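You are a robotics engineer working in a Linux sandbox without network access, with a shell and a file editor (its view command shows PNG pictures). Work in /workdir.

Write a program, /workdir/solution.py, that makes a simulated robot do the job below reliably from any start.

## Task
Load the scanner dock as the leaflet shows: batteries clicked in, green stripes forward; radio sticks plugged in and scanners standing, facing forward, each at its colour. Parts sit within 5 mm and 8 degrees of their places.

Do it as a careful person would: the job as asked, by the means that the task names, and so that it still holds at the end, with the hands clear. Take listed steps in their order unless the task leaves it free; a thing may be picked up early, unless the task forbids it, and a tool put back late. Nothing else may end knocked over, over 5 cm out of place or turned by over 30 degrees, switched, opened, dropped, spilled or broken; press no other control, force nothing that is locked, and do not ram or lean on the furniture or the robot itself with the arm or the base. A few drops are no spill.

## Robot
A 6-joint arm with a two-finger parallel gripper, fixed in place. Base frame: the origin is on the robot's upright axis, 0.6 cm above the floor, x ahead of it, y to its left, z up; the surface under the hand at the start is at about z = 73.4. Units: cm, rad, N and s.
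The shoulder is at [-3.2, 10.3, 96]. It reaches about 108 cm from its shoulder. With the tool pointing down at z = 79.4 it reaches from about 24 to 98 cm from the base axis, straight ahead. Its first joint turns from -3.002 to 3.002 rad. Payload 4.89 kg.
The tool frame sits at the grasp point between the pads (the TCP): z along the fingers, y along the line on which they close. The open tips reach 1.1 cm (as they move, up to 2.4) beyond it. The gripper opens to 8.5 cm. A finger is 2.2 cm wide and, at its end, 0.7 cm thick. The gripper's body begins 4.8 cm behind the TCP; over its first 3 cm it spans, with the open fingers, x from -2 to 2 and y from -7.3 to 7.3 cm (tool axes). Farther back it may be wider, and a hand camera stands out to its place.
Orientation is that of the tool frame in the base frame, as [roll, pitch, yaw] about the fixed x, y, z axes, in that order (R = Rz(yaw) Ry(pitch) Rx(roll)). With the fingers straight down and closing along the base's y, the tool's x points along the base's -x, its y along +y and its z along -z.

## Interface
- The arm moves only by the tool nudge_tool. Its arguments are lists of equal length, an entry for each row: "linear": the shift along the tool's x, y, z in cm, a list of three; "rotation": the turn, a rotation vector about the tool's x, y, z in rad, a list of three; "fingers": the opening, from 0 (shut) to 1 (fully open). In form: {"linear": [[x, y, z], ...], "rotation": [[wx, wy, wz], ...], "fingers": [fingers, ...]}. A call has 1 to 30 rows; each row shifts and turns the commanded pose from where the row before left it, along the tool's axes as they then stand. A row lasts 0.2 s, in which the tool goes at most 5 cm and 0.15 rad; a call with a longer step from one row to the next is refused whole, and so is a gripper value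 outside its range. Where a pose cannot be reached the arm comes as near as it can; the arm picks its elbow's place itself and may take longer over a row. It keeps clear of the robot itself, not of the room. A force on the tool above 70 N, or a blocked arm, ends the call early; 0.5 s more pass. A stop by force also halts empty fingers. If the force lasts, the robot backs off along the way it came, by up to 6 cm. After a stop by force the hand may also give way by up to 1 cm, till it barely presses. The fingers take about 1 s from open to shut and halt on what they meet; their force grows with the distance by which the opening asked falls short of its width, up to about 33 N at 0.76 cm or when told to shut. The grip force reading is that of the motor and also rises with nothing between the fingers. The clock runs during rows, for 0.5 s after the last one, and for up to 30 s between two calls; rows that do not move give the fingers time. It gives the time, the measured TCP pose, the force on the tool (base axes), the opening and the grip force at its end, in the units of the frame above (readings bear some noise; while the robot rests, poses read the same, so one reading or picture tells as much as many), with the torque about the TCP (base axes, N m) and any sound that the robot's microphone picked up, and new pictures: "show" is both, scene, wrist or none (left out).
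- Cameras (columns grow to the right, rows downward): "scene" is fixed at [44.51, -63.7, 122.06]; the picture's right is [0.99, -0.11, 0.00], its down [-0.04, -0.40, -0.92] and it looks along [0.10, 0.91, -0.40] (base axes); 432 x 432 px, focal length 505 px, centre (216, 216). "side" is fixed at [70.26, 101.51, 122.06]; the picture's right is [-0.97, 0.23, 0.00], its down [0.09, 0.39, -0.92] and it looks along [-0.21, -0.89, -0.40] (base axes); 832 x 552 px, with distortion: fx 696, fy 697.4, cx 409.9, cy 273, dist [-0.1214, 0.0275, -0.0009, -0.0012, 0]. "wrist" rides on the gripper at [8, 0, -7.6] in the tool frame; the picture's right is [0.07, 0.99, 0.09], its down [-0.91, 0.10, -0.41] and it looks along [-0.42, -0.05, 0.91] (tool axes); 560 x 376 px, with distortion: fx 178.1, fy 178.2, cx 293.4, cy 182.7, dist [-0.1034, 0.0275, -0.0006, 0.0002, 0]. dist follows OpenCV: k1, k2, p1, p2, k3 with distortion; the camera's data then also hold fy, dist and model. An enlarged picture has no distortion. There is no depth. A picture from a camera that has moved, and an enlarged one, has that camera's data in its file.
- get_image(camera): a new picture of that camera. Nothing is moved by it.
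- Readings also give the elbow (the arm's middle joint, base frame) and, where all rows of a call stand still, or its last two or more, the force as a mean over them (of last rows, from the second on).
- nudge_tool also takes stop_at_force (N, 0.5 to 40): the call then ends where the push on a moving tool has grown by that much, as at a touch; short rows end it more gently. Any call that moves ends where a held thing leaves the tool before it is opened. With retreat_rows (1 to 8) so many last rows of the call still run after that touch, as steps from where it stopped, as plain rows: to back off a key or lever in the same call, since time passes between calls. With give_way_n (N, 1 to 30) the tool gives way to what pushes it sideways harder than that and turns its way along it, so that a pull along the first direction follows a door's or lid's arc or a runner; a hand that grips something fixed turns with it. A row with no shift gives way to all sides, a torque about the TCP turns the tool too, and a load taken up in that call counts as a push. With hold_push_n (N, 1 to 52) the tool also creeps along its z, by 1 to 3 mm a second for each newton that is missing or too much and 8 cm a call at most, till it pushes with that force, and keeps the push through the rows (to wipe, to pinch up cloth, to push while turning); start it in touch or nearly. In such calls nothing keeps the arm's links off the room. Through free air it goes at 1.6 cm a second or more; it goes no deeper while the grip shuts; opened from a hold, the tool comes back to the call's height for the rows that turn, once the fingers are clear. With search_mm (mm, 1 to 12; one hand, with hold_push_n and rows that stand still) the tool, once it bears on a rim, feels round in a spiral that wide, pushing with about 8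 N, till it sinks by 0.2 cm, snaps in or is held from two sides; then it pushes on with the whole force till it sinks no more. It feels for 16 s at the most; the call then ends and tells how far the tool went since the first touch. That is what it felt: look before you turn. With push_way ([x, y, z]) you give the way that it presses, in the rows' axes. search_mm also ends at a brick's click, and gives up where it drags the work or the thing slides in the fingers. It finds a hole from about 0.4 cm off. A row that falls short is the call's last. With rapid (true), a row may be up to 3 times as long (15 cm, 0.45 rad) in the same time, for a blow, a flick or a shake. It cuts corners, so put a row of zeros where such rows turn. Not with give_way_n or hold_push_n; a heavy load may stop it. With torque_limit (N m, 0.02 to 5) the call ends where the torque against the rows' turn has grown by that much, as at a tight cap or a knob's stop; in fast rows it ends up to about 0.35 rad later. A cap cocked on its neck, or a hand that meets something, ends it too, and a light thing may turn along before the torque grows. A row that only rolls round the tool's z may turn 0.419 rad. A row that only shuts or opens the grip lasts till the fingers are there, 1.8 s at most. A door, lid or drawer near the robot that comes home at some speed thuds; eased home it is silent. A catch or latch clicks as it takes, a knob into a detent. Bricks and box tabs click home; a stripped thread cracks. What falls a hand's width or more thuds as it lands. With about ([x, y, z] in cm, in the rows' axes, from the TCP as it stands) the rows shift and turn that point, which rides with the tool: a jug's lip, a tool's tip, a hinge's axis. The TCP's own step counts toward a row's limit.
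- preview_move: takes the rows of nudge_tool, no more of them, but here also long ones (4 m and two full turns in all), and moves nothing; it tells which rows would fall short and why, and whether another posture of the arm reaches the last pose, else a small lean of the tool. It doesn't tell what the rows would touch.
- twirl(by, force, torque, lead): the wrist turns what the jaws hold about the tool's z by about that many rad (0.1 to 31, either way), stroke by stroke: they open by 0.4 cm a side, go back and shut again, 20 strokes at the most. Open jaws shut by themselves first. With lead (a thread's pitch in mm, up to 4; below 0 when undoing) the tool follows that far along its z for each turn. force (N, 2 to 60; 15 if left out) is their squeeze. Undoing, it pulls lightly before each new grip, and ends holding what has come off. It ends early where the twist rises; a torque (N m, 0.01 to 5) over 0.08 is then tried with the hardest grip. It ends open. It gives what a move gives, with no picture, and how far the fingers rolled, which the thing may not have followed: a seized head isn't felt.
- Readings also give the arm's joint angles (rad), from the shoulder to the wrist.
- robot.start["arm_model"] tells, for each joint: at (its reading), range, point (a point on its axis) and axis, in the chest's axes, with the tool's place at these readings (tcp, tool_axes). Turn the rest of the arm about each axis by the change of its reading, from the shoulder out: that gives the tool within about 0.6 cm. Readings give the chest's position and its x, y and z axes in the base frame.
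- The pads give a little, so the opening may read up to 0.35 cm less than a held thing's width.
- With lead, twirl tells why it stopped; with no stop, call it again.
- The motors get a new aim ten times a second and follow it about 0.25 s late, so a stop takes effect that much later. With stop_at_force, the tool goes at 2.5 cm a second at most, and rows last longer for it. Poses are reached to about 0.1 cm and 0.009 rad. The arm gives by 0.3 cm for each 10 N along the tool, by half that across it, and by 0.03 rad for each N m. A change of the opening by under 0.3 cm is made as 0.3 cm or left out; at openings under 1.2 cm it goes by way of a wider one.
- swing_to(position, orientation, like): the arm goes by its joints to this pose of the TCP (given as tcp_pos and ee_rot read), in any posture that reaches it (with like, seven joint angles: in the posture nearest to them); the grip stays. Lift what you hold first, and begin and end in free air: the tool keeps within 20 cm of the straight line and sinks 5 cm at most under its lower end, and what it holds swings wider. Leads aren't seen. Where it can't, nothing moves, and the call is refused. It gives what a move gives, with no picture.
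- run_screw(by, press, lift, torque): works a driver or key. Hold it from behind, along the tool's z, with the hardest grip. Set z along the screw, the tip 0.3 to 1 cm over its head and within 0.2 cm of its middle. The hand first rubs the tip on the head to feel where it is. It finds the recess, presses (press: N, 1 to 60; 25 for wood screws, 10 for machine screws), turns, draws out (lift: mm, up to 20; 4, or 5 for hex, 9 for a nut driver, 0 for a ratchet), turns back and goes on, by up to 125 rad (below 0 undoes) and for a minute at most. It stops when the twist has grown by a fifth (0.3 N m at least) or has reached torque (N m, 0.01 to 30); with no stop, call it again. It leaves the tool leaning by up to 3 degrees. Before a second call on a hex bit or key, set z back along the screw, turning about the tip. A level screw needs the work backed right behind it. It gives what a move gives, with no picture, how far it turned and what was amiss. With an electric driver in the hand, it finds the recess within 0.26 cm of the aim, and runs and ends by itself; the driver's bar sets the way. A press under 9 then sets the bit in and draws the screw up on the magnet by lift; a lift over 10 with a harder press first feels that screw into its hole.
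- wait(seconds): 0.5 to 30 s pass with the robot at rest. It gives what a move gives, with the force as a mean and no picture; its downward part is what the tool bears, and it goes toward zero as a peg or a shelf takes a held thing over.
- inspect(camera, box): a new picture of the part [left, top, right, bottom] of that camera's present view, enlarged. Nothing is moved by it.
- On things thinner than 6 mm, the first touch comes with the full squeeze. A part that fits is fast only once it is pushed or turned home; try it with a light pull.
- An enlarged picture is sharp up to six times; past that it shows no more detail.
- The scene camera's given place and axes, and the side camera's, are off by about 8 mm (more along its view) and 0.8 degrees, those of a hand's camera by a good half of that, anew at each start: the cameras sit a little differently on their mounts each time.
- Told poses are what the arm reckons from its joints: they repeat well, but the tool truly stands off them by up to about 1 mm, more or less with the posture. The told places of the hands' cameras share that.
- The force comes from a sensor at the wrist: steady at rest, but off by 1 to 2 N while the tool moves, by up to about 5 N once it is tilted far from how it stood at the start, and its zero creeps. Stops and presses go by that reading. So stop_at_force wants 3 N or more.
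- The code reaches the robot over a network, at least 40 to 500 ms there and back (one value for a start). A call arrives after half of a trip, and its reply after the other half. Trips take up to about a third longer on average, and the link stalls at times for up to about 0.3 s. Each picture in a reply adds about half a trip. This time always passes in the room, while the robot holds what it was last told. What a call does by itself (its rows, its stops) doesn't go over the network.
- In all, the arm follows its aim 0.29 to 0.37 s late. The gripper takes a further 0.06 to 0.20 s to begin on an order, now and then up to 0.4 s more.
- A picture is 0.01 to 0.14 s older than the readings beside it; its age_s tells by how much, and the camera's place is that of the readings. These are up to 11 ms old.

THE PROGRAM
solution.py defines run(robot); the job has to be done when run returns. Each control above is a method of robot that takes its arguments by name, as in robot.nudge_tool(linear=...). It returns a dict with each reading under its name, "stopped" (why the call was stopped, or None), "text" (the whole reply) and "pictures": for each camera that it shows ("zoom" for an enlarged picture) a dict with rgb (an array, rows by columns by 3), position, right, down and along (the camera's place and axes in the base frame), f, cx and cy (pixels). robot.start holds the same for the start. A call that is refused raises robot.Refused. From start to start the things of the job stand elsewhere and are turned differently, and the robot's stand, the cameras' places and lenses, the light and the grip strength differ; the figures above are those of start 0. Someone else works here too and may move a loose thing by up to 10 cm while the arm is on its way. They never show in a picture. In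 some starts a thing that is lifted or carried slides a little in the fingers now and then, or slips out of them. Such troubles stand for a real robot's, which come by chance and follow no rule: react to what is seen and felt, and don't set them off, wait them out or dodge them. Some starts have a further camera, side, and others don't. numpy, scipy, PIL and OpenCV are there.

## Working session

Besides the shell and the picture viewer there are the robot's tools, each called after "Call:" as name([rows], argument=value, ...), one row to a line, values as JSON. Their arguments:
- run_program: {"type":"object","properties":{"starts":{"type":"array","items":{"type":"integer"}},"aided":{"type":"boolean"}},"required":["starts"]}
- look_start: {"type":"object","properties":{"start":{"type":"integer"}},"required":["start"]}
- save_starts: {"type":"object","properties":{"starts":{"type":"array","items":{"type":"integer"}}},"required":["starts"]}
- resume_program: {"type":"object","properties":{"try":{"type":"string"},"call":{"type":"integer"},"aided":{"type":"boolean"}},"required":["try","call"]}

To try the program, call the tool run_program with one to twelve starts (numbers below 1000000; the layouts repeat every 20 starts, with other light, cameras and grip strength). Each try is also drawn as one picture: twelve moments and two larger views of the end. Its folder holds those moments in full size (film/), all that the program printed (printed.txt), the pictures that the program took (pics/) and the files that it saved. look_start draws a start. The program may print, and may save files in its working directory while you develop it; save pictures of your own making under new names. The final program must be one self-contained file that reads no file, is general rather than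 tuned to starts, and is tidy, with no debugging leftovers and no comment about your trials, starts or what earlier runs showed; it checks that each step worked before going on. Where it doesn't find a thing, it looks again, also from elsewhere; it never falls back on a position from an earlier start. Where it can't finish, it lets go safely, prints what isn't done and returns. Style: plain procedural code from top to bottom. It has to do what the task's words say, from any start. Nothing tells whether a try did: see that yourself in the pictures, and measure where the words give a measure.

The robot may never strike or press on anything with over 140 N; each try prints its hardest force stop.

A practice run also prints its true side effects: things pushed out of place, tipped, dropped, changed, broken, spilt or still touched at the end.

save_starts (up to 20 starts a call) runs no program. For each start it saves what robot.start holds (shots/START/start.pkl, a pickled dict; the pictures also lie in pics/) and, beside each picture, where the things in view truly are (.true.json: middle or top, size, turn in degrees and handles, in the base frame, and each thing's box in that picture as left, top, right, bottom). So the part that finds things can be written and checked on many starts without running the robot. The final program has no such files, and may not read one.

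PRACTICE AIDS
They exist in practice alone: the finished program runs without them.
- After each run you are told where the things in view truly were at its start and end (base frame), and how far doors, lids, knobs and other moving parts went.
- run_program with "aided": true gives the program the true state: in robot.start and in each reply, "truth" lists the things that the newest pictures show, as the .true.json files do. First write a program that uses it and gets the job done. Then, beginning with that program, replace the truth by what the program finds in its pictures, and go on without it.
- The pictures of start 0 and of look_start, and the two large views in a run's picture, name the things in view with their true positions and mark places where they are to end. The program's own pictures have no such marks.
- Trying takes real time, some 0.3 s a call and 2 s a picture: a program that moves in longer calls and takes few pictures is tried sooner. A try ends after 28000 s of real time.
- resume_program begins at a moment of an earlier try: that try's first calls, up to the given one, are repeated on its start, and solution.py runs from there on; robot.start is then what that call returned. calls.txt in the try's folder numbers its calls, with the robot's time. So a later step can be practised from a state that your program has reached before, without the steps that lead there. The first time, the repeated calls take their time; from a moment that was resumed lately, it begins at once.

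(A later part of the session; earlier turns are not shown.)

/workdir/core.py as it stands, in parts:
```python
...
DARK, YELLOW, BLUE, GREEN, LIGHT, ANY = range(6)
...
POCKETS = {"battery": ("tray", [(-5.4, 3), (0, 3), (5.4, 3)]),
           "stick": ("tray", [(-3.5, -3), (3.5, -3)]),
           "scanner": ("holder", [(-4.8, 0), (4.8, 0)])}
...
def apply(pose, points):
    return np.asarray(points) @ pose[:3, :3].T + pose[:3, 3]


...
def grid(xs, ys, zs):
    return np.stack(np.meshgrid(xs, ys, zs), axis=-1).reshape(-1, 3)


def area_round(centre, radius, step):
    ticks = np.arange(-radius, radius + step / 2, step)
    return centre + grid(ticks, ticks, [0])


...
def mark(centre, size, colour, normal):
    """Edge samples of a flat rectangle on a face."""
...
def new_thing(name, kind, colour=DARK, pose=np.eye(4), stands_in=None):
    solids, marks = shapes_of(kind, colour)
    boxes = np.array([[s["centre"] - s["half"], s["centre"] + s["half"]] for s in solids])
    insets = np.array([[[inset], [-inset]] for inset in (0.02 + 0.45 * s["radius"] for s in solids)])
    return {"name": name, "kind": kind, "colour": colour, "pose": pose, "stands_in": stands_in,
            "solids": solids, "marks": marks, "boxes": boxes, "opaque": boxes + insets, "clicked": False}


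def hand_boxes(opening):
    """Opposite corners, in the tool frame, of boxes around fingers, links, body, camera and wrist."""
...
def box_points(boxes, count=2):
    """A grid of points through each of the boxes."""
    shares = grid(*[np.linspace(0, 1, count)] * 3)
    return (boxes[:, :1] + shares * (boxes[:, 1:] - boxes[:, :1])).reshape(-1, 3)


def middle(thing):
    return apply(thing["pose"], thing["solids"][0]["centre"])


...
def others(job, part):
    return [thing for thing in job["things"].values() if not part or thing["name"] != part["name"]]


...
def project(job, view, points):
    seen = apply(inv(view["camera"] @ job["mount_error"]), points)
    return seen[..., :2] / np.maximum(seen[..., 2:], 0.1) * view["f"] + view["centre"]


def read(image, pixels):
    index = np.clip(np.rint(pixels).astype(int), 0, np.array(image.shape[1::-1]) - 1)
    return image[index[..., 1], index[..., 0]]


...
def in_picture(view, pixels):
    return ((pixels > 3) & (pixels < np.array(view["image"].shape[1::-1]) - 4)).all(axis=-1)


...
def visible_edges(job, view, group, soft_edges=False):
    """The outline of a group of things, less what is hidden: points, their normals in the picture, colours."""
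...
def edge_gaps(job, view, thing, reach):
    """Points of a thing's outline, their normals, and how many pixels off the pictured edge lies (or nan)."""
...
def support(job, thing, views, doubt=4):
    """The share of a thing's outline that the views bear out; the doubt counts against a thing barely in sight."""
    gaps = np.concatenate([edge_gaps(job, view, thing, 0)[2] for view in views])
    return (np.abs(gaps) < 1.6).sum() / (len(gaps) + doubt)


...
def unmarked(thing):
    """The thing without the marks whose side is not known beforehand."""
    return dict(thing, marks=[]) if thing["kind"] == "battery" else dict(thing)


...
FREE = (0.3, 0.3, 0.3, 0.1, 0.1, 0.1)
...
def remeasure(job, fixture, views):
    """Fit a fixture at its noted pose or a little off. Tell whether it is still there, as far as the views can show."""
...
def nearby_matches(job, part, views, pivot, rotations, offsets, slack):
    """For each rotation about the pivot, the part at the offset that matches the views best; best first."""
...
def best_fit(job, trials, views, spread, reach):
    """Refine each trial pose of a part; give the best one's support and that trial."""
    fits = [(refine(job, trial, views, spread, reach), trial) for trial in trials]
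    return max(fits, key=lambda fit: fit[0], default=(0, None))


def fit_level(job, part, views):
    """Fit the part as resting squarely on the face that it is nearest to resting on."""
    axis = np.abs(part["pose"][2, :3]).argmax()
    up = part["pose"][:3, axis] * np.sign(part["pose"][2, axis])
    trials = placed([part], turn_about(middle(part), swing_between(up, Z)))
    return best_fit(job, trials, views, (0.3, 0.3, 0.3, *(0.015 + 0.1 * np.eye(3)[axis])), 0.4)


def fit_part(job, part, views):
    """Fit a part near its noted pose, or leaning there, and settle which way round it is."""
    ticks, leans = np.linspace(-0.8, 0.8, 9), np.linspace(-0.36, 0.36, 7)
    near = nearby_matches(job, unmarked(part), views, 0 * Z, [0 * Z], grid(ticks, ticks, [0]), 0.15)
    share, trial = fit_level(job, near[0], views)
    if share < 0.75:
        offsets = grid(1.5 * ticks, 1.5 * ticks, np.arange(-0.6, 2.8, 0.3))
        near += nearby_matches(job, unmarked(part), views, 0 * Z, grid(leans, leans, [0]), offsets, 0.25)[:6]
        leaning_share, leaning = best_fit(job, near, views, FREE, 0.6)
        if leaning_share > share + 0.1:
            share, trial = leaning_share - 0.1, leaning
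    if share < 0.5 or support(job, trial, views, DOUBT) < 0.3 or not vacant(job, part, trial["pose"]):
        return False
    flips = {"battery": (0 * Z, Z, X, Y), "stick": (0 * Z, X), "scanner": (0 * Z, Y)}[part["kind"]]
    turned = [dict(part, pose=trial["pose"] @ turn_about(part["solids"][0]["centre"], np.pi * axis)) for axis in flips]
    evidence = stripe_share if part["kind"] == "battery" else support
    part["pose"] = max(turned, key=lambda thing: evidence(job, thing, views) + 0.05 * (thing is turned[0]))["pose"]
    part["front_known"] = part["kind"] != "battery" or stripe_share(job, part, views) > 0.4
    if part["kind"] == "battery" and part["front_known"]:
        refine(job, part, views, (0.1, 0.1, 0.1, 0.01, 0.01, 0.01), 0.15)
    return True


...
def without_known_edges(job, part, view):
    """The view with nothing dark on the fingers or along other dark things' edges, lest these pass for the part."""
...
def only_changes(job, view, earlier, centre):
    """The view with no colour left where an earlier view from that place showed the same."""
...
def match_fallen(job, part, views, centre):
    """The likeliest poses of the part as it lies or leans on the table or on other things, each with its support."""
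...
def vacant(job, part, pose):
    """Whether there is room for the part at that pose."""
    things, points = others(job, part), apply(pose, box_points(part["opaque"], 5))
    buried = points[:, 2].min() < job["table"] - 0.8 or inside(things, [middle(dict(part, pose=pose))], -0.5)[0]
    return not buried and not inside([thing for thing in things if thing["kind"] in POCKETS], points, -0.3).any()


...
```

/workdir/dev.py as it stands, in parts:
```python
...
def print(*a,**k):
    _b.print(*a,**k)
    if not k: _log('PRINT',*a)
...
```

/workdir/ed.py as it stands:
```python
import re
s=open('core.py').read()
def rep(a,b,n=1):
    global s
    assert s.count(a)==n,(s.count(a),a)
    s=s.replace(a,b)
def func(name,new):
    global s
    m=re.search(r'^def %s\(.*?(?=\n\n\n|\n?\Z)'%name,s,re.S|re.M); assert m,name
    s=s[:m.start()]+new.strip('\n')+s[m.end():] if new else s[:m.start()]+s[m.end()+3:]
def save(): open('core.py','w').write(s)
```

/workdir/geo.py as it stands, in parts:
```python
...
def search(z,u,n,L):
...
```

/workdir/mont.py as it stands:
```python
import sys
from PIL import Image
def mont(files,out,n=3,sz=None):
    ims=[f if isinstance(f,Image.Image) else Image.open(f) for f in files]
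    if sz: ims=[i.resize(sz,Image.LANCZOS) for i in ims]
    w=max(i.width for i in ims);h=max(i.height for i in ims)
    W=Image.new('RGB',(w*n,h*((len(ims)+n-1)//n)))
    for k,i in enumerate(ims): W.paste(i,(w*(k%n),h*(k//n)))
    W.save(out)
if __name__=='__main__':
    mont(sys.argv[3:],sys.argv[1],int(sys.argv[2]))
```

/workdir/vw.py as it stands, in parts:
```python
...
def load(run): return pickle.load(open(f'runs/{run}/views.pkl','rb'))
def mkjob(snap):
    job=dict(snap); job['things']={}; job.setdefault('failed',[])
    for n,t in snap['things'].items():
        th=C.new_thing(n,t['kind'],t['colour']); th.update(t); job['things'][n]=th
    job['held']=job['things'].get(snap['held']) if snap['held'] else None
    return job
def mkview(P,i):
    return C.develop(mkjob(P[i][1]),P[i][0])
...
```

```bash
cd /workdir && cat > fl.py <<'EOF'
import sys,glob,re
# compact listing of the fallen-part searches
for d in sorted(glob.glob(f'runs/{sys.argv[1]}*')):
    print('==',d[5:])
    for l in open(d+'/out.txt'):
        f=lambda e:'%.1f'%sum(float(x)**2 for x in e.split())**.5
        if ' fallen ' in l:
            print(l[:6],'fallen',re.search(r'pic\d+',l)[0],[f'{s}/{f(e)}/t{t}' for s,e,t in re.findall(r"'(\d\.\d\d) .*?ERR \[(.*?)\].*?truetilt (\d+)",l)],l.split()[-1])
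        elif 'examine' in l:
            e=re.search(r'ERR \[(.*?)\]',l); t=re.search(r'truetilt (\d+)',l)
            if e and ((' False ' in l[:33] and float(f(e[1]))<2) or (' True ' in l[:33] and float(f(e[1]))>.35)): print(l[:l.index('] [')+1],f(e[1]),t[0])
        elif 'PRINT' in l or 'Error' in l or 'recorded' in l: print(l[:120].strip())
EOF
python fl.py 033
```

```text
== 033_start102
72.2 recorded pic16 sup[]
98.8 PRINT battery 1: DROPPED at [ 80.5 -20.2  82.9]
179.1 PRINT battery 2: DROPPED at [ 59.8 -44.5  85.6]
 188.5 fallen pic31 ['0.62/0.2/t90', '0.57/0.6/t90', '0.47/4.8/t90'] 47
363.6 PRINT battery 3: DROPPED at [ 68.8 -35.9  85.5]
 377.6 fallen pic50 ['0.64/15.2/t41', '0.61/16.2/t41', '0.59/15.5/t41'] 132
 434.7 fallen pic58 ['0.49/15.4/t41', '0.49/20.6/t41', '0.48/16.2/t41'] 182
 470.6 fallen pic60 ['0.26/5.7/t0', '0.23/5.9/t0', '0.23/4.7/t0'] 200
 495.7 fallen pic62 ['0.48/15.3/t41', '0.47/16.5/t41', '0.47/14.5/t41'] 268
 529.7 fallen pic64 ['0.50/0.6/t41', '0.43/2.4/t41', '0.41/2.8/t41'] 387
 566.7 fallen pic66 ['0.50/20.3/t41', '0.47/21.7/t41', '0.43/16.8/t41'] 466
 610.0 fallen pic70 ['0.59/18.1/t0', '0.59/17.6/t0', '0.59/19.2/t0'] 587
 683.4 fallen pic78 ['0.58/34.5/t41', '0.58/34.2/t41', '0.57/16.4/t41'] 657
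 745.6 fallen pic86 ['0.59/17.8/t0', '0.52/16.8/t41', '0.51/16.6/t0'] 718
973.6 PRINT All parts are seated in the dock.
== 033_start104
78.8 recorded pic16 sup[]
109.0 PRINT battery 1: DROPPED at [ 61.3 -44.2  83.7]
 118.8 fallen pic23 ['0.74/0.1/t90', '0.59/0.6/t90', '0.59/1.1/t90'] 64
319.1 PRINT battery 2: DROPPED at [ 57.9 -46.9  86.4]
 334.9 fallen pic42 ['0.58/8.1/t0', '0.49/2.1/t90', '0.49/0.1/t90'] 142
 378.7 fallen pic46 ['0.46/9.4/t90', '0.45/9.9/t90', '0.45/9.2/t0'] 182
 414.4 fallen pic48 ['0.22/3.4/t0', '0.17/5.0/t0', '0.17/5.1/t0'] 190
 432.0 fallen pic50 ['0.55/2.0/t90', '0.52/1.9/t90', '0.48/10.0/t90'] 235
 482.0 examine battery 2 True True pic54 sup[0.16, '..', 0.62] 0.4 truetilt 90
710.1 PRINT battery 3: DROPPED at [ 62.9 -41.4  86.5]
 724.9 fallen pic75 ['0.59/0.1/t98', '0.51/0.1/t98', '0.48/17.1/t0'] 361
1065.5 PRINT All parts are seated in the dock.
== 033_start110
120.9 recorded pic21 sup[]
148.0 PRINT battery 1: DROPPED at [66.  29.1 84.2]
 159.1 fallen pic28 ['0.58/0.9/t114', '0.55/24.6/t114', '0.55/24.3/t114'] 81
478.9 PRINT battery 2: DROPPED at [63.4  7.9 86.8]
560.3 PRINT battery 3: DROPPED at [64.   6.7 86.8]
 573.8 fallen pic66 ['0.52/14.1/t120', '0.51/14.2/t120', '0.43/7.5/t120'] 221
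 622.6 fallen pic72 ['0.66/0.3/t120', '0.61/0.2/t120', '0.60/0.9/t120'] 296
867.7 PRINT All parts are seated in the dock.
== 033_start114
72.2 recorded pic16 sup[]
102.3 PRINT battery 2: DROPPED at [ 78.1 -33.1  83.9]
190.4 PRINT battery 3: DROPPED at [ 79.  -30.6  86.3]
 230.4 fallen pic38 ['0.39/2.6/t48', '0.39/1.0/t48', '0.37/0.9/t48'] 62
 265.9 fallen pic40 ['0.39/6.7/t1', '0.32/4.4/t48', '0.26/2.2/t48'] 81
 293.5 fallen pic42 ['0.61/8.2/t0', '0.61/7.0/t0', '0.58/9.0/t0'] 152
 355.8 fallen pic50 ['0.35/2.5/t48', '0.32/1.2/t48', '0.30/0.9/t48'] 203
 389.8 fallen pic52 ['0.32/17.3/t1', '0.32/1.8/t48', '0.30/1.5/t48'] 267
 426.9 fallen pic54 ['0.58/17.7/t0', '0.56/17.9/t0', '0.55/18.4/t0'] 371
 486.0 fallen pic62 ['0.38/2.4/t48', '0.34/17.2/t1', '0.33/2.9/t48'] 480
 525.8 fallen pic64 ['0.57/17.0/t0', '0.54/17.1/t0', '0.53/17.6/t0'] 550
 608.5 examine battery 3 False True pic74 sup[0.11, '..', 0.47] 1.0 truetilt 48
 618.0 examine battery 3 False True pic76 sup[0.26, '..', 0.42] 0.9 truetilt 48
650.5 PRINT could not find the battery 3
662.0 PRINT found no way to bring the battery 1 to its seat
696.8 PRINT Not done: battery 1, battery 3
```

```bash
cd /workdir && cat > fs2.py <<'EOF'
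# cases with recorded views: (run, pic, name, centre, [now0, now1], [old0, old1], truth)
from vw import *
import glob,re,os
TN={'yellow stick':'yellow radio stick','blue stick':'blue radio stick','yellow scanner':'yellow stocktake scanner','blue scanner':'blue stocktake scanner'}
TC={'stick':(0,0,2.45),'battery':(0,0,3.3),'scanner':(0,-2.08,7.95)}
def truth(P,i,job,name):
    ts=[t for k in [i,i-1,i-2,i-3,i+1,i+2] if k<len(P) for t in P[k][2] if t['name']==TN.get(name,'scanner battery')]
    if name.startswith('battery'):
        ts=[t for t in ts if all(np.linalg.norm(C.middle(o)-t['centre'])>1 for o in job['things'].values() if o['kind']=='battery' and o['name']!=name)]
    return ts[0] if ts else None
def build():
    S=[]
    for f in sorted(glob.glob('runs/*/out.txt')):
        run=f.split('/')[1]; L=open(f).read().split('\n')
        if run<'033' or not any(' fallen' in l for l in L): continue
        P=load(run)
        for l in L:
            m=re.search(r'examine (\w+ \w+)',l)
            if m: name=m.group(1)
            m=re.search(r'recorded pic(\d+)',l)
            if m: r=int(m[1])
            m=re.search(r'fallen (\[.*?\]) \S+ pic(\d+)',l)
            if m:
                i=int(m[2]); job=mkjob(P[i][1])
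                old=[k for k in (r,r-2,r-4) if np.linalg.norm(P[k][1]['tool']-P[i][1]['tool'])<.6]
                if old: S.append((run,i,name,np.array(eval(m[1])),[P[k][:2] for k in (i-1,i,old[0]-1,old[0])],truth(P,i,job,name)))
    pickle.dump(S,open('fs2.pkl','wb')); print(len(S))
def case(s):
    run,i,name,centre,P,t=s
    job=mkjob(P[1][1]); V=[mkview(P,k) for k in range(4)]
    for kind in C.FIXTURE_SIZES: C.remeasure(job,job['things'][kind],V[:2])
    return job,job['things'][name],V[:2],V[2:],centre
if __name__=='__main__':
    if len(sys.argv)==1: build(); sys.exit()
    S=pickle.load(open('fs2.pkl','rb')); ims=[]
    for a in sys.argv[1:]:
        s=[s for s in S if f'{s[0]}:{s[1]}'.endswith(a)][-1]
        job,part,V,O,centre=case(s)
        for k in (0,1):
            m=C.only_changes(job,V[k],O[k],centre)['colours'][C.ANY]
            im=np.clip(V[k]['image']**.7*230,0,255).astype(np.uint8)
            cv2.drawContours(im,cv2.findContours((m>0).astype(np.uint8),cv2.RETR_LIST,cv2.CHAIN_APPROX_NONE)[0],-1,(255,0,0),1)
            if s[5]: cv2.circle(im,C.project(job,V[k],np.array(s[5]['centre'])).round().astype(int).tolist(),3,(255,0,255),-1)
            ims.append(Image.fromarray(im))
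    mont(ims,'v.png',2)
EOF
python fs2.py; python fs2.py 102:50 104:42 110:66 114:38
```

```text
15
```

View /workdir/v.png

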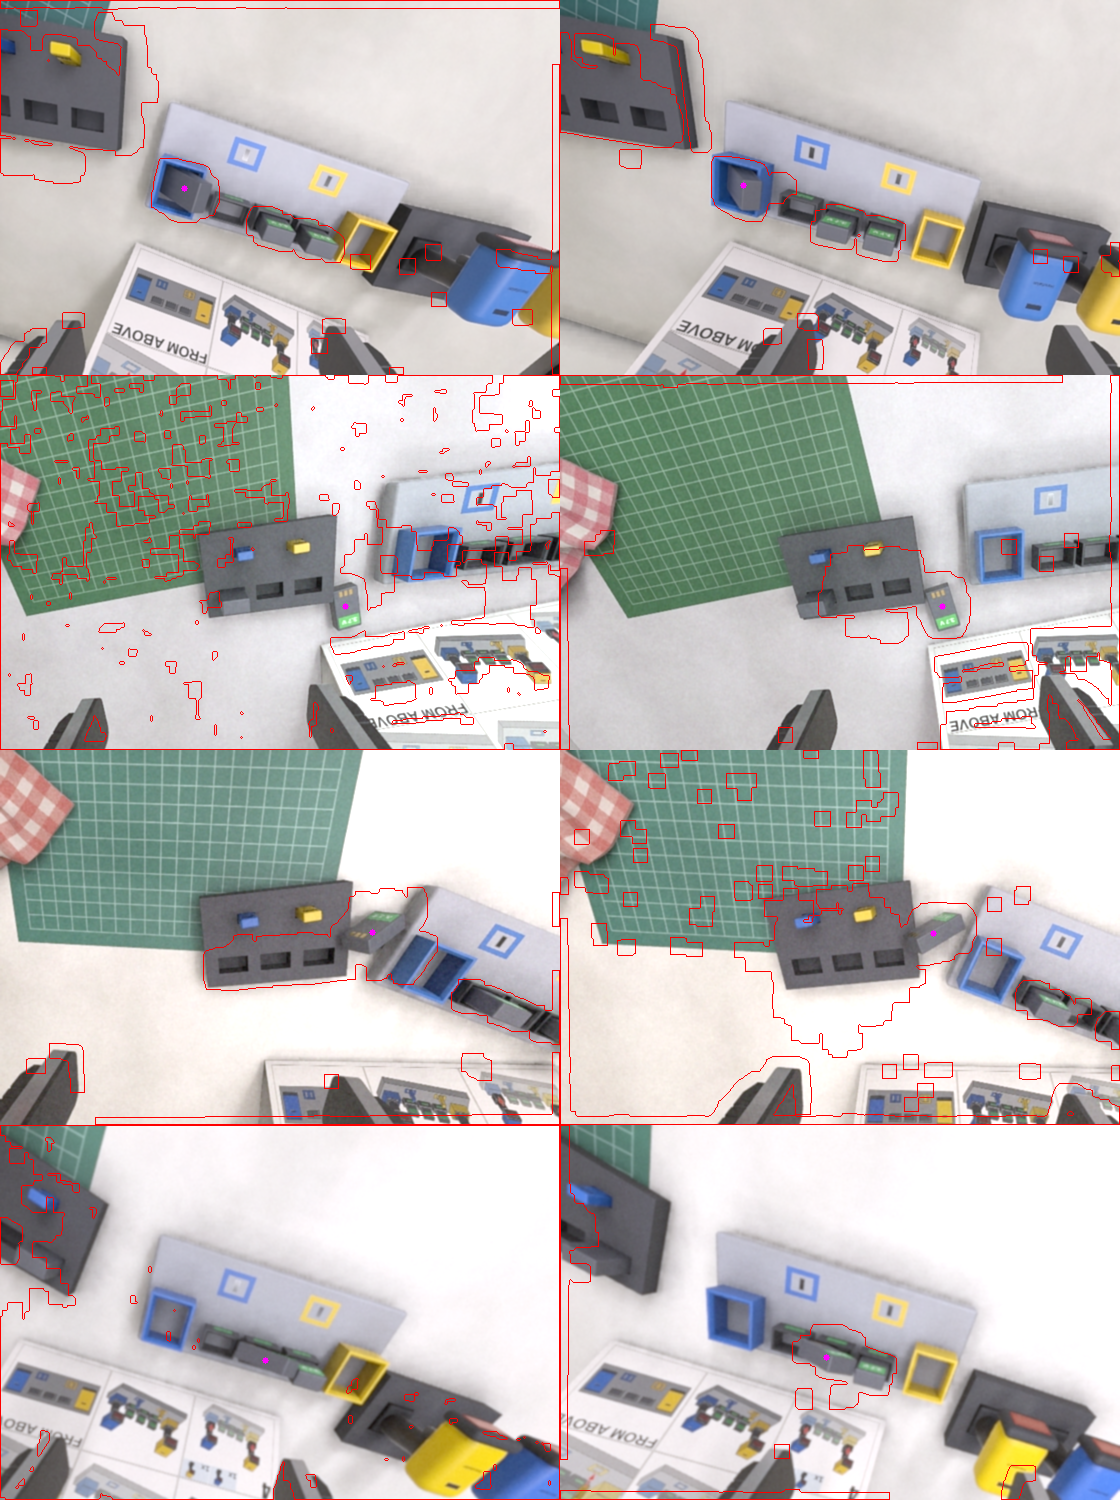

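```bash
cd /workdir && cat > e13.py <<'EOF'
from ed import *
func('only_changes','''
def only_changes(job, view, earlier, centre):
    """The view with no colour left where an earlier view from that place showed the same."""
    corners = [project(job, each, area_round(centre, 15, 30)).astype(np.float32) for each in (earlier, view)]
    before = cv2.warpPerspective(earlier["image"], cv2.getPerspectiveTransform(*corners), view["image"].shape[1::-1],
                                 borderMode=cv2.BORDER_REPLICATE)
    now, before = (np.log(cv2.GaussianBlur(image, (0, 0), 1.0) + 0.05) for image in (view["image"], before))
    before += np.median(now - before, axis=(0, 1))
    beyond = np.maximum(now - cv2.dilate(before, np.ones((3, 3))), cv2.erode(before, np.ones((3, 3))) - now)
    changed = cv2.dilate(cv2.erode(beyond.max(axis=2), np.ones((5, 5))), np.ones((19, 19))) > 0.07
    return dict(view, colours=view["colours"] * changed)
''')
save()
EOF
python e13.py;  python fs2.py 102:50 104:42 110:66 114:38
```

```text
(no output)
```

View /workdir/v.png

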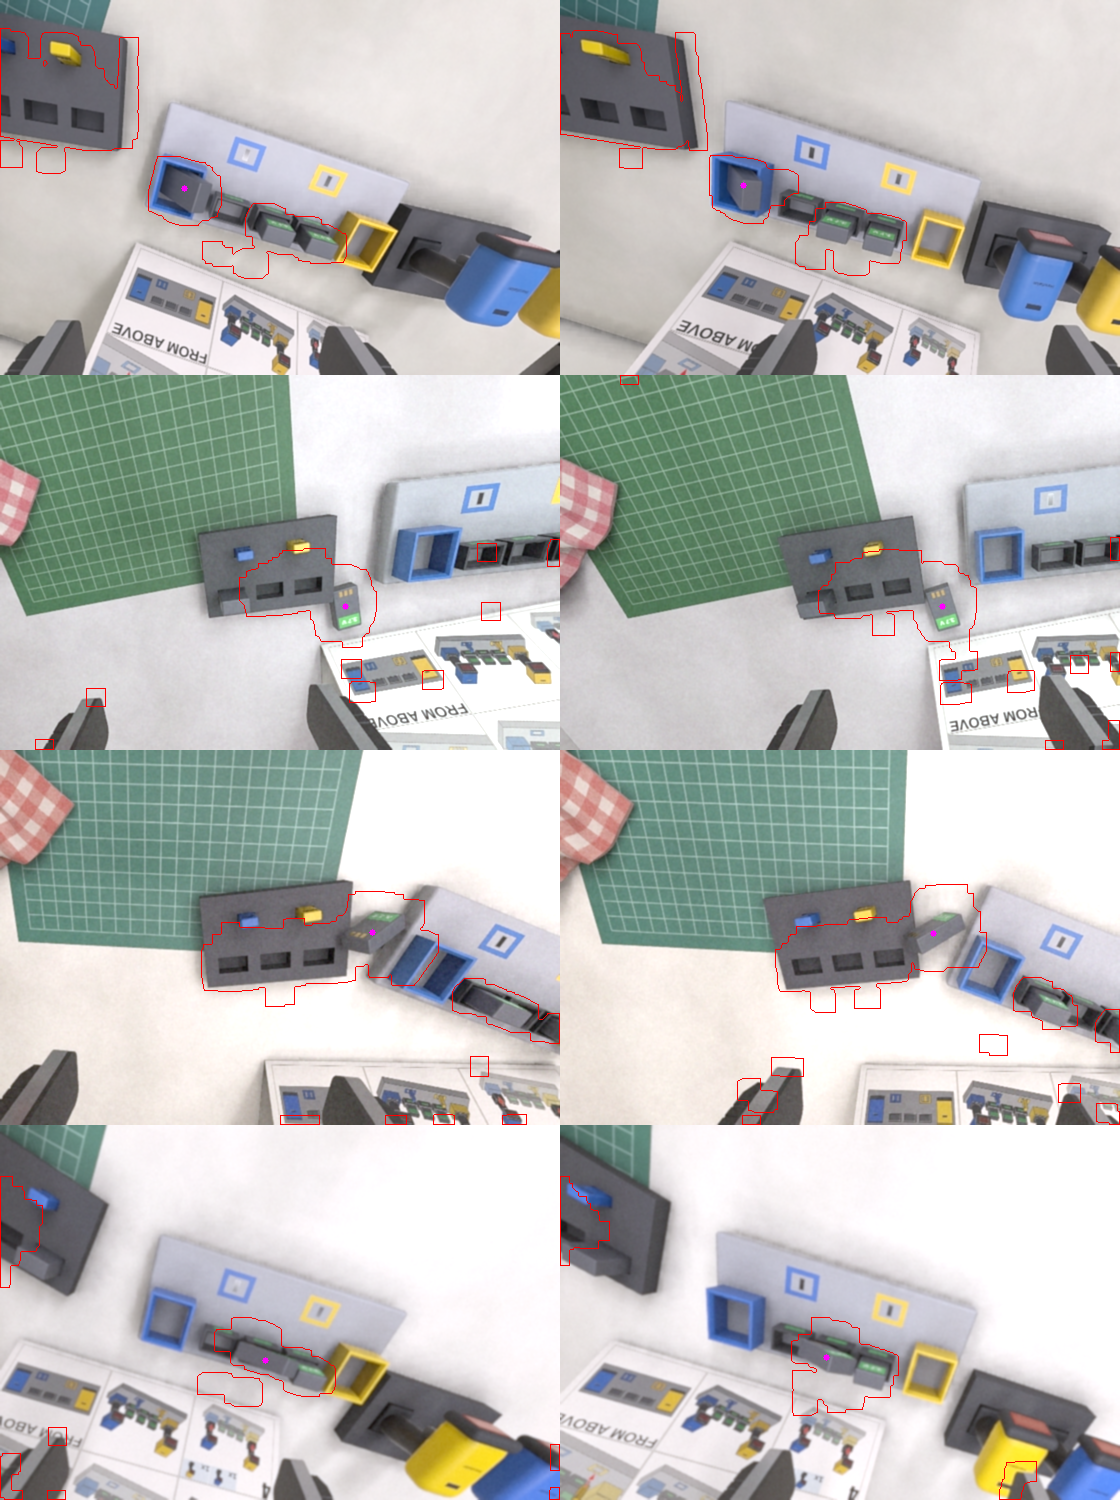

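```bash
cd /workdir && cat > chk13.py <<'EOF'
from fs2 import *
import time
from multiprocessing import Pool
cv2.setNumThreads(1)
S=pickle.load(open('fs2.pkl','rb'))
def masked(s):
    job,part,V,O,centre=case(s)
    return job,part,[C.without_known_edges(job,part,C.only_changes(job,v,o,centre)) for v,o in zip(V,O)],centre
def one(k):
    run,i,name,_,P,t=S[k]
    job,part,views,centre=masked(S[k])
    t0=time.time(); r=C.match_fallen(job,part,views,centre)
    errs=[np.linalg.norm(C.apply(x['pose'],TC[part['kind']])-t['centre']) for x in r]
    tag='ok ' if errs and errs[0]<1.2 else 'top3' if errs and min(errs)<1.2 else 'MISS'
    pickle.dump(r,open(f'/tmp/c13_{run[9:]}_{i}.pkl','wb'))
    return f"{tag} {run[9:]}:{i} {name[-7:]} h{t['centre'][2]-job['table']:.1f} t{t['tilt']} {time.time()-t0:.0f}s "+' '.join('%.1f/%.2f/h%.1f/t%.0f'%(e,x['support'],C.middle(x)[2]-job['table'],np.degrees(np.arccos(x['pose'][2,2]))) for e,x in zip(errs,r))
if __name__=='__main__':
    ks=[];seen=set()
    for k,s in enumerate(S):
        if not s[5] or len(sys.argv)>1 and not any(a in f'{s[0]}:{s[1]} {s[2]}' for a in sys.argv[1:]): continue
        job=mkjob(s[4][1][1])
        if not all(C.in_picture(v,C.project(job,v,np.array(s[5]['centre']))) for v in (mkview(s[4],0),mkview(s[4],1))): continue
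        key=(s[0],s[2],tuple(np.round(s[5]['centre'])))
        if key in seen: continue
        seen.add(key); ks.append(k)
    with Pool(2) as p:
        for l in p.imap(one,ks): print(l,flush=True)
EOF
export OMP_NUM_THREADS=1 OPENBLAS_NUM_THREADS=1; python -c "
import pickle;print(pickle.load(open('fs2.pkl','rb'))[1][5])"; python chk13.py
```

```text
{'name': 'scanner battery', 'centre': [69.9, -33.7, 79.5], 'size': [3.6, 2.0, 6.6], 'yaw': 146.0, 'tilt': 41, 'foot_top_z': [76.3, 82.6]}
ok  102:31 ttery 2 h3.6 t90 25s 0.2/0.62/h3.4/t92 0.6/0.57/h4.2/t69 4.2/0.50/h4.8/t33
MISS 102:50 ttery 3 h6.3 t41 50s 15.2/0.64/h3.8/t79 16.2/0.61/h3.7/t87 15.5/0.59/h4.7/t55
ok  104:23 ttery 1 h1.1 t90 19s 0.1/0.74/h1.1/t91 1.1/0.59/h2.2/t67 1.1/0.59/h1.9/t72
MISS 104:42 ttery 2 h1.1 t90 27s 11.0/0.58/h4.9/t62 11.3/0.53/h4.8/t20 2.0/0.49/h3.0/t32
ok  104:75 ttery 3 h7.4 t98 40s 0.1/0.59/h7.3/t82 0.1/0.51/h7.4/t61 20.0/0.47/h3.8/t82
ok  110:28 ttery 1 h5.5 t114 16s 0.9/0.57/h6.2/t49 0.8/0.56/h5.2/t50 0.2/0.52/h5.3/t67
MISS 110:66 ttery 3 h3.3 t120 42s 14.1/0.52/h3.8/t85 14.2/0.49/h4.2/t67 12.8/0.43/h6.1/t74
ok  114:38 ttery 3 h8.6 t48 27s 1.1/0.38/h8.5/t27 0.9/0.38/h8.1/t28 4.1/0.36/h5.0/t39
```

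```bash
cd /workdir && cat > vw13.py <<'EOF'
from chk13 import *
ims=[]
for a in sys.argv[1:]:
    a,n=a.split('#'); s=[s for s in S if f'{s[0]}:{s[1]}'.endswith(a)][-1]
    job,part,views,centre=masked(s)
    x=pickle.load(open(f'/tmp/c13_{s[0][9:]}_{s[1]}.pkl','rb'))[int(n)]
    for v in views:
        c=C.project(job,v,C.middle(x)); R=45 if part['kind']!='scanner' else 100; K=140/R
        M=np.array([[K,0,K*(R-c[0])],[0,K,K*(R-c[1])]])
        im=np.clip(v['image']**.7*250,0,255); im[...,2]*=.6+.4*v['colours'][part['colour']]
        im=cv2.warpAffine(im.astype(np.uint8),M,(280,280))
        pts,nr,gaps=C.edge_gaps(job,v,x,0)
        for p,g in zip(C.project(job,v,pts),gaps):
            cv2.circle(im,(M@[*p,1]).round().astype(int).tolist(),1,(255,0,0) if np.isnan(g) else (0,255,0) if abs(g)<1.6 else (255,0,255),-1)
        ims.append(im)
while len(ims)%4: ims.append(0*ims[0])
Image.fromarray(np.vstack([np.hstack(ims[i:i+4]) for i in range(0,len(ims),4)])).save('v.png')
EOF
python vw13.py 102:50#0 104:42#0 104:42#2 110:66#0 114:38#0 110:28#2
```

```text
(no output)
```

View /workdir/v.png

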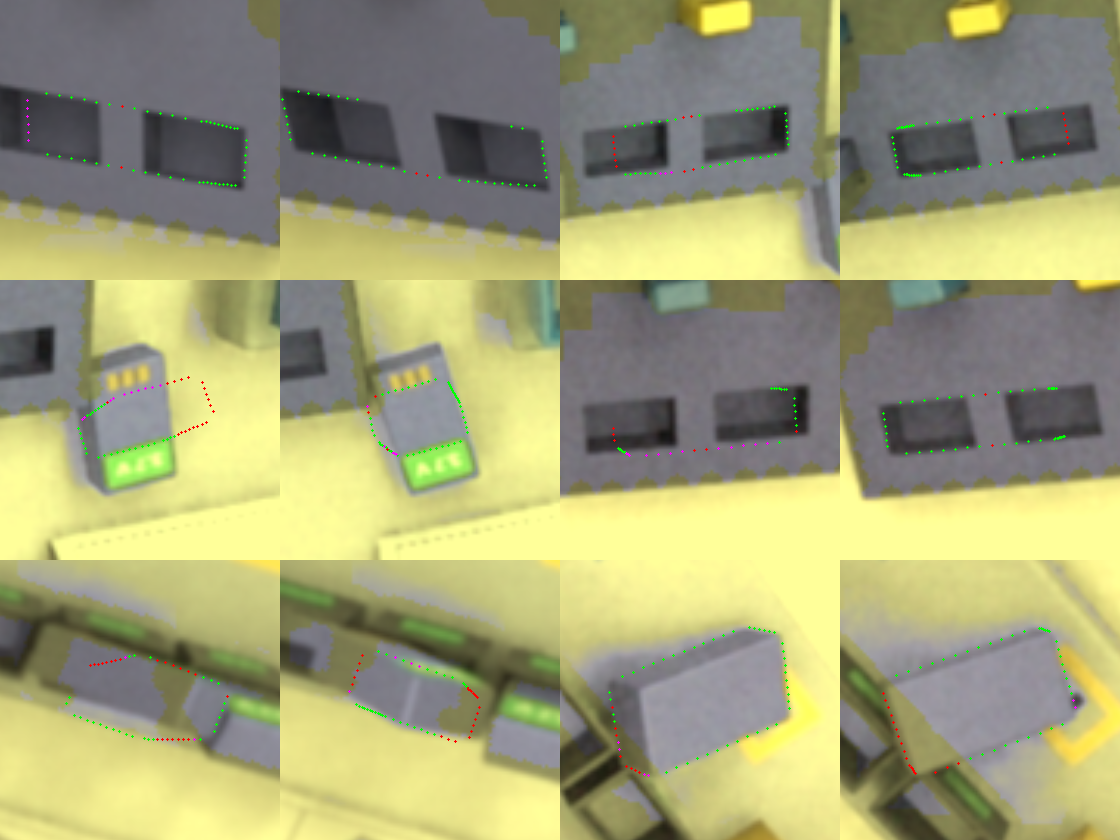

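```bash
cd /workdir && cat > e14.py <<'EOF'
from ed import *
func('without_known_edges','''
def without_known_edges(job, part, view):
    """The view with nothing dark on the fingers or along other dark things' edges, lest these pass for the part.

    Green counts as dark here, since from afar a battery's stripe seems to reach its edges.
    """
    keep = np.ones(view["image"].shape[:2], np.float32)
    rims = [mark((*pocket, 2.62), (3.85, 2.25, 0), DARK, Z) for pocket in POCKETS["battery"][1]]
    points, _, edge_colours = visible_edges(job, view, [*others(job, part), dict(job["things"]["tray"], marks=rims)])
    for pixel in project(job, view, points[edge_colours == DARK]):
        cv2.circle(keep, pixel.round().astype(int).tolist(), 4, 0, -1)
    for box in hand_boxes(view["width"])[[0, 1, 2, 4, 5, 6]] + [[-0.3], [0.3]]:
        corners = project(job, view, apply(view["tool"], box_points(box[None])))
        cv2.fillConvexPoly(keep, cv2.convexHull(corners.astype(np.int32)), 0)
    colours = view["colours"].copy()
    colours[DARK] = keep * np.minimum(colours[DARK] + colours[GREEN], 1)
    return dict(view, colours=colours)
''')
save()
EOF
python e14.py; export OMP_NUM_THREADS=1 OPENBLAS_NUM_THREADS=1; python chk13.py; python vw.py 033_start114 33:-1 34:-1 73:-1 74:-1
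```

```text
ok  102:31 ttery 2 h3.6 t90 26s 1.0/0.47/h4.5/t67 1.2/0.46/h4.8/t70 1.4/0.45/h4.9/t88
ok  102:50 ttery 3 h6.3 t41 53s 0.2/0.54/h6.5/t42 1.5/0.46/h7.6/t67 3.1/0.44/h9.0/t29
ok  104:23 ttery 1 h1.1 t90 20s 0.1/0.74/h1.1/t91 1.0/0.61/h2.0/t92 1.1/0.59/h2.2/t67
ok  104:42 ttery 2 h1.1 t90 30s 0.1/0.70/h1.0/t91 0.5/0.61/h1.5/t72 1.5/0.60/h2.3/t56
ok  104:75 ttery 3 h7.4 t98 44s 0.1/0.59/h7.3/t82 0.1/0.51/h7.4/t61 0.7/0.48/h8.1/t78
ok  110:28 ttery 1 h5.5 t114 18s 0.9/0.57/h6.2/t49 0.8/0.56/h5.2/t50 0.2/0.52/h5.3/t67
ok  110:66 ttery 3 h3.3 t120 42s 0.2/0.58/h3.4/t60 1.1/0.48/h2.3/t105 1.5/0.47/h3.9/t29
top3 114:38 ttery 3 h8.6 t48 27s 4.2/0.37/h4.8/t40 3.5/0.36/h5.5/t34 0.6/0.35/h9.1/t37
```

View /workdir/v.png

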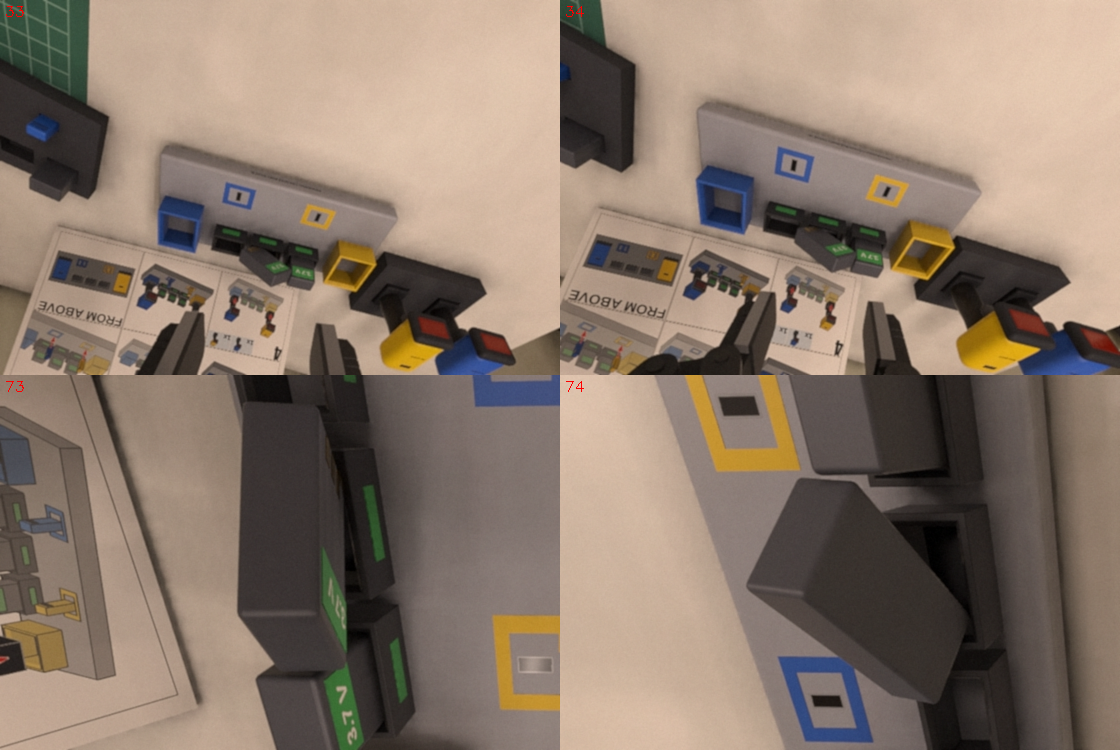

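```bash
cd /workdir && cat > chk14.py <<'EOF'
# close fits of loose parts
from fs2 import *
import time
from multiprocessing import Pool
cv2.setNumThreads(1)
def build():
    S=pickle.load(open('fs3.pkl','rb')) if os.path.exists('fs3.pkl') else []
    done={s[0] for s in S}
    for f in sorted(glob.glob('runs/*/out.txt')):
        run=f.split('/')[1]; L=open(f).read().split('\n')
        if run<'024' or run in done or not any(' fallen' in l for l in L): continue
        P=load(run); nf=0; seen=set()
        for l in L:
            m=re.search(r'examine (\w+ \w+) (\w+) \w+ pic(\d+)',l)
            if not m: continue
            name,i=m[1],int(m[3]); job=mkjob(P[i][1]); part=job['things'][name]
            if part.get('stands_in'): continue
            t=truth(P,i,job,name); e=np.linalg.norm(C.apply(part['pose'],TC[part['kind']])-t['centre']) if t else 99
            key=(name,tuple(np.round(C.middle(part)/1.5)),round(part['pose'][2,2]*3))
            if key in seen: continue
            seen.add(key)
            if e>3:
                nf+=1
                if nf>10 and m[2]=='False': continue
            S.append((run,i,name,e,[P[k][:2] for k in (i-1,i)],t))
    pickle.dump(S,open('fs3.pkl','wb')); print(len(S),sum(s[3]<3 for s in S))
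if sys.argv[1:]==['build']: build(); sys.exit()
S=pickle.load(open('fs3.pkl','rb'))
def prep(s):
    P=s[4]; job=mkjob(P[1][1])
    for th in job['things'].values(): th.update({k:v for k,v in C.new_thing('',th['kind'],th['colour']).items() if k in('boxes','opaque')})
    return job,job['things'][s[2]],[mkview(P,0),mkview(P,1)]
def one(k):
    run,i,name,e0,P,t=S[k]; job,part,views=prep(S[k])
    ok=C.fit_part(job,part,views)
    e=np.linalg.norm(C.apply(part['pose'],TC[part['kind']])-t['centre']) if t else 99
    tag=('good' if e<.5 else 'OFF' if e<3.5 else 'PHANTOM') if ok else 'LOST' if e0<3 else 'none'
    return tag,f"{run[:3]}_{run[9:]}:{i} {name[-7:]} e0={e0:.1f} e={e:.1f} t{t and t['tilt']} s={C.support(job,C.unmarked(part),views):.2f}",C.support(job,C.unmarked(part),views),part['kind']
if __name__=='__main__':
    ks=[k for k,s in enumerate(S) if len(sys.argv)==1 or any(a in f'{s[0]}:{s[1]} {s[2]}' for a in sys.argv[1:])]
    with Pool(2) as p: R=p.map(one,ks,1)
    for r in sorted(R):
        if r[0].isupper(): print(*r[:2])
    from collections import Counter
    print(Counter(r[0] for r in R))
    for k in TC: print(k,sorted(round(float(r[2]),2) for r in R if r[0]=='good' and r[3]==k)[:12])
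EOF
export OMP_NUM_THREADS=1 OPENBLAS_NUM_THREADS=1; python chk14.py build; time python chk14.py
```

```text
287 138
LOST 024_11:61 e stick e0=3.0 e=3.0 t90 s=0.21
LOST 024_12:54 ttery 2 e0=1.1 e=1.1 t146 s=0.16
LOST 024_12:60 ttery 2 e0=2.7 e=2.7 t90 s=0.18
LOST 032_87:199 e stick e0=2.9 e=2.9 t90 s=0.14
LOST 032_94:92 ttery 3 e0=1.0 e=1.0 t90 s=0.23
LOST 033_104:52 ttery 2 e0=2.0 e=2.0 t90 s=0.18
LOST 033_114:72 ttery 3 e0=2.6 e=2.6 t48 s=0.32
LOST 033_114:74 ttery 3 e0=1.0 e=1.0 t48 s=0.23
LOST 033_114:76 ttery 3 e0=0.9 e=0.9 t48 s=0.22
LOST 033_114:80 ttery 3 e0=2.5 e=2.5 t48 s=0.07
LOST 033_114:82 ttery 3 e0=2.4 e=2.4 t48 s=0.11
PHANTOM 032_82:63 ttery 2 e0=18.9 e=17.4 t0 s=0.66
PHANTOM 032_84:110 ttery 2 e0=5.8 e=5.8 t90 s=0.93
PHANTOM 032_84:131 ttery 2 e0=4.9 e=4.9 t90 s=0.64
PHANTOM 032_84:146 ttery 3 e0=34.3 e=34.3 t90 s=0.65
PHANTOM 032_84:149 ttery 3 e0=34.3 e=34.3 t90 s=0.59
PHANTOM 032_84:174 ttery 3 e0=12.7 e=12.8 t90 s=0.71
PHANTOM 032_84:178 ttery 3 e0=7.1 e=7.0 t90 s=0.72
PHANTOM 032_84:59 ttery 1 e0=29.4 e=29.6 t115 s=0.61
PHANTOM 032_84:62 ttery 1 e0=29.6 e=29.7 t115 s=0.59
PHANTOM 032_84:79 ttery 1 e0=30.3 e=31.2 t115 s=0.65
PHANTOM 032_84:82 ttery 1 e0=31.2 e=31.3 t115 s=0.56
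PHANTOM 032_90:22 ttery 1 e0=5.4 e=5.0 t115 s=0.62
PHANTOM 032_90:31 ttery 2 e0=13.1 e=13.1 t115 s=0.57
PHANTOM 032_90:66 ttery 2 e0=11.3 e=11.1 t90 s=0.61
Counter({'none': 134, 'good': 128, 'PHANTOM': 14, 'LOST': 11})
stick [0.62, 0.63, 0.64, 0.66, 0.67, 0.69, 0.69, 0.7, 0.7, 0.7, 0.71, 0.73]
battery [0.53, 0.57, 0.59, 0.61, 0.64, 0.65, 0.65, 0.66, 0.66, 0.67, 0.67, 0.69]
scanner [0.65, 0.77, 0.81, 0.82, 0.82, 0.83, 0.84, 0.84, 0.85, 0.86, 0.86, 0.86]
real	3m26.176s
user	6m34.187s
sys	0m11.177s
```

```bash
cd /workdir && cat > e15.py <<'EOF'
from ed import *
rep('''def fit_part(job, part, views):
    """Fit a part near its noted pose, or leaning there, and settle which way round it is."""
    ticks, leans = np.linspace(-0.8, 0.8, 9), np.linspace(-0.36, 0.36, 7)
    near = nearby_matches(job, unmarked(part), views, 0 * Z, [0 * Z], grid(ticks, ticks, [0]), 0.15)
    share, trial = fit_level(job, near[0], views)
    if share < 0.75:
        offsets = grid(1.5 * ticks, 1.5 * ticks, np.arange(-0.6, 2.8, 0.3))
        near += nearby_matches(job, unmarked(part), views, 0 * Z, grid(leans, leans, [0]), offsets, 0.25)[:6]
        leaning_share, leaning = best_fit(job, near, views, FREE, 0.6)
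''','''def leaning_matches(job, part, views):
    """The best matches of a part that leans and sticks out of its hole, or that lies askew if it is in none."""
    ticks, leans = np.linspace(-1.2, 1.2, 9), np.linspace(-0.36, 0.36, 7)
    if part["stands_in"]:
        pivot, rotations, offsets = 0 * Z, grid(leans, leans, [0]), grid(ticks, ticks, np.arange(-0.6, 2.8, 0.3))
    else:
        pivot, rotations, offsets = part["solids"][0]["centre"], grid(*[1.4 * leans] * 3), grid(ticks, ticks, ticks)
    return nearby_matches(job, part, views, pivot, rotations, offsets, 0.25)[:8]


def fit_part(job, part, views):
    """Fit a part near its noted pose, or leaning there, and settle which way round it is."""
    near = nearby_matches(job, unmarked(part), views, 0 * Z, [0 * Z], area_round(0 * Z, 0.8, 0.2), 0.15)
    share, trial = fit_level(job, near[0], views)
    if share < 0.75:
        leaning_share, leaning = best_fit(job, near + leaning_matches(job, unmarked(part), views), views, FREE, 0.6)
''')
save()
EOF
python e15.py; export OMP_NUM_THREADS=1 OPENBLAS_NUM_THREADS=1; time python chk14.py 024_12 032_9 032_84 033
```

```text
LOST 033_114:72 ttery 3 e0=2.6 e=2.6 t48 s=0.32
LOST 033_114:82 ttery 3 e0=2.4 e=2.4 t48 s=0.11
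OFF 033_110:53 ttery 2 e0=2.6 e=2.7 t0 s=0.54
OFF 033_114:80 ttery 3 e0=2.5 e=3.4 t48 s=0.64
PHANTOM 033_110:26 ttery 1 e0=6.4 e=6.2 t114 s=0.68
Counter({'none': 26, 'good': 21, 'OFF': 2, 'LOST': 2, 'PHANTOM': 1})
stick []
battery [0.74, 0.75, 0.77, 0.78, 0.8, 0.8, 0.82, 0.83, 0.83, 0.84, 0.84, 0.84]
scanner []
real	2m0.198s
user	3m52.206s
sys	0m0.556s
```

```bash
cd /workdir && cat > chk15.py <<'EOF'
from chk14 import *
def two(k):
    run,i,name,e0,P,t=S[k]; job,part,views=prep(S[k]); U=C.unmarked
    near=C.nearby_matches(job,U(part),views,0*C.Z,[0*C.Z],C.area_round(0*C.Z,.8,.2),.15)
    a=C.fit_level(job,near[0],views)
    b=C.best_fit(job,near+C.leaning_matches(job,U(part),views),views,C.FREE,.6) if a[0]<.8 else a
    f=lambda s,x:(s,C.support(job,x,views,C.DOUBT),C.vacant(job,part,x['pose']),np.linalg.norm(C.middle(x)-t['centre']) if t and part['kind']!='scanner' else np.linalg.norm(C.apply(x['pose'],TC[part['kind']])-t['centre']) if t else 99,x['pose'])
    return k,f(*a),f(*b)
if __name__=='__main__':
    with Pool(2) as p: R=p.map(two,range(len(S)),1)
    pickle.dump(R,open('c15.pkl','wb'))
EOF
export OMP_NUM_THREADS=1 OPENBLAS_NUM_THREADS=1; time python chk15.py
```

```text
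Still running in the background as job /tmp/bash_jobs.1000/37334a227dd6 (pid 8856).
```

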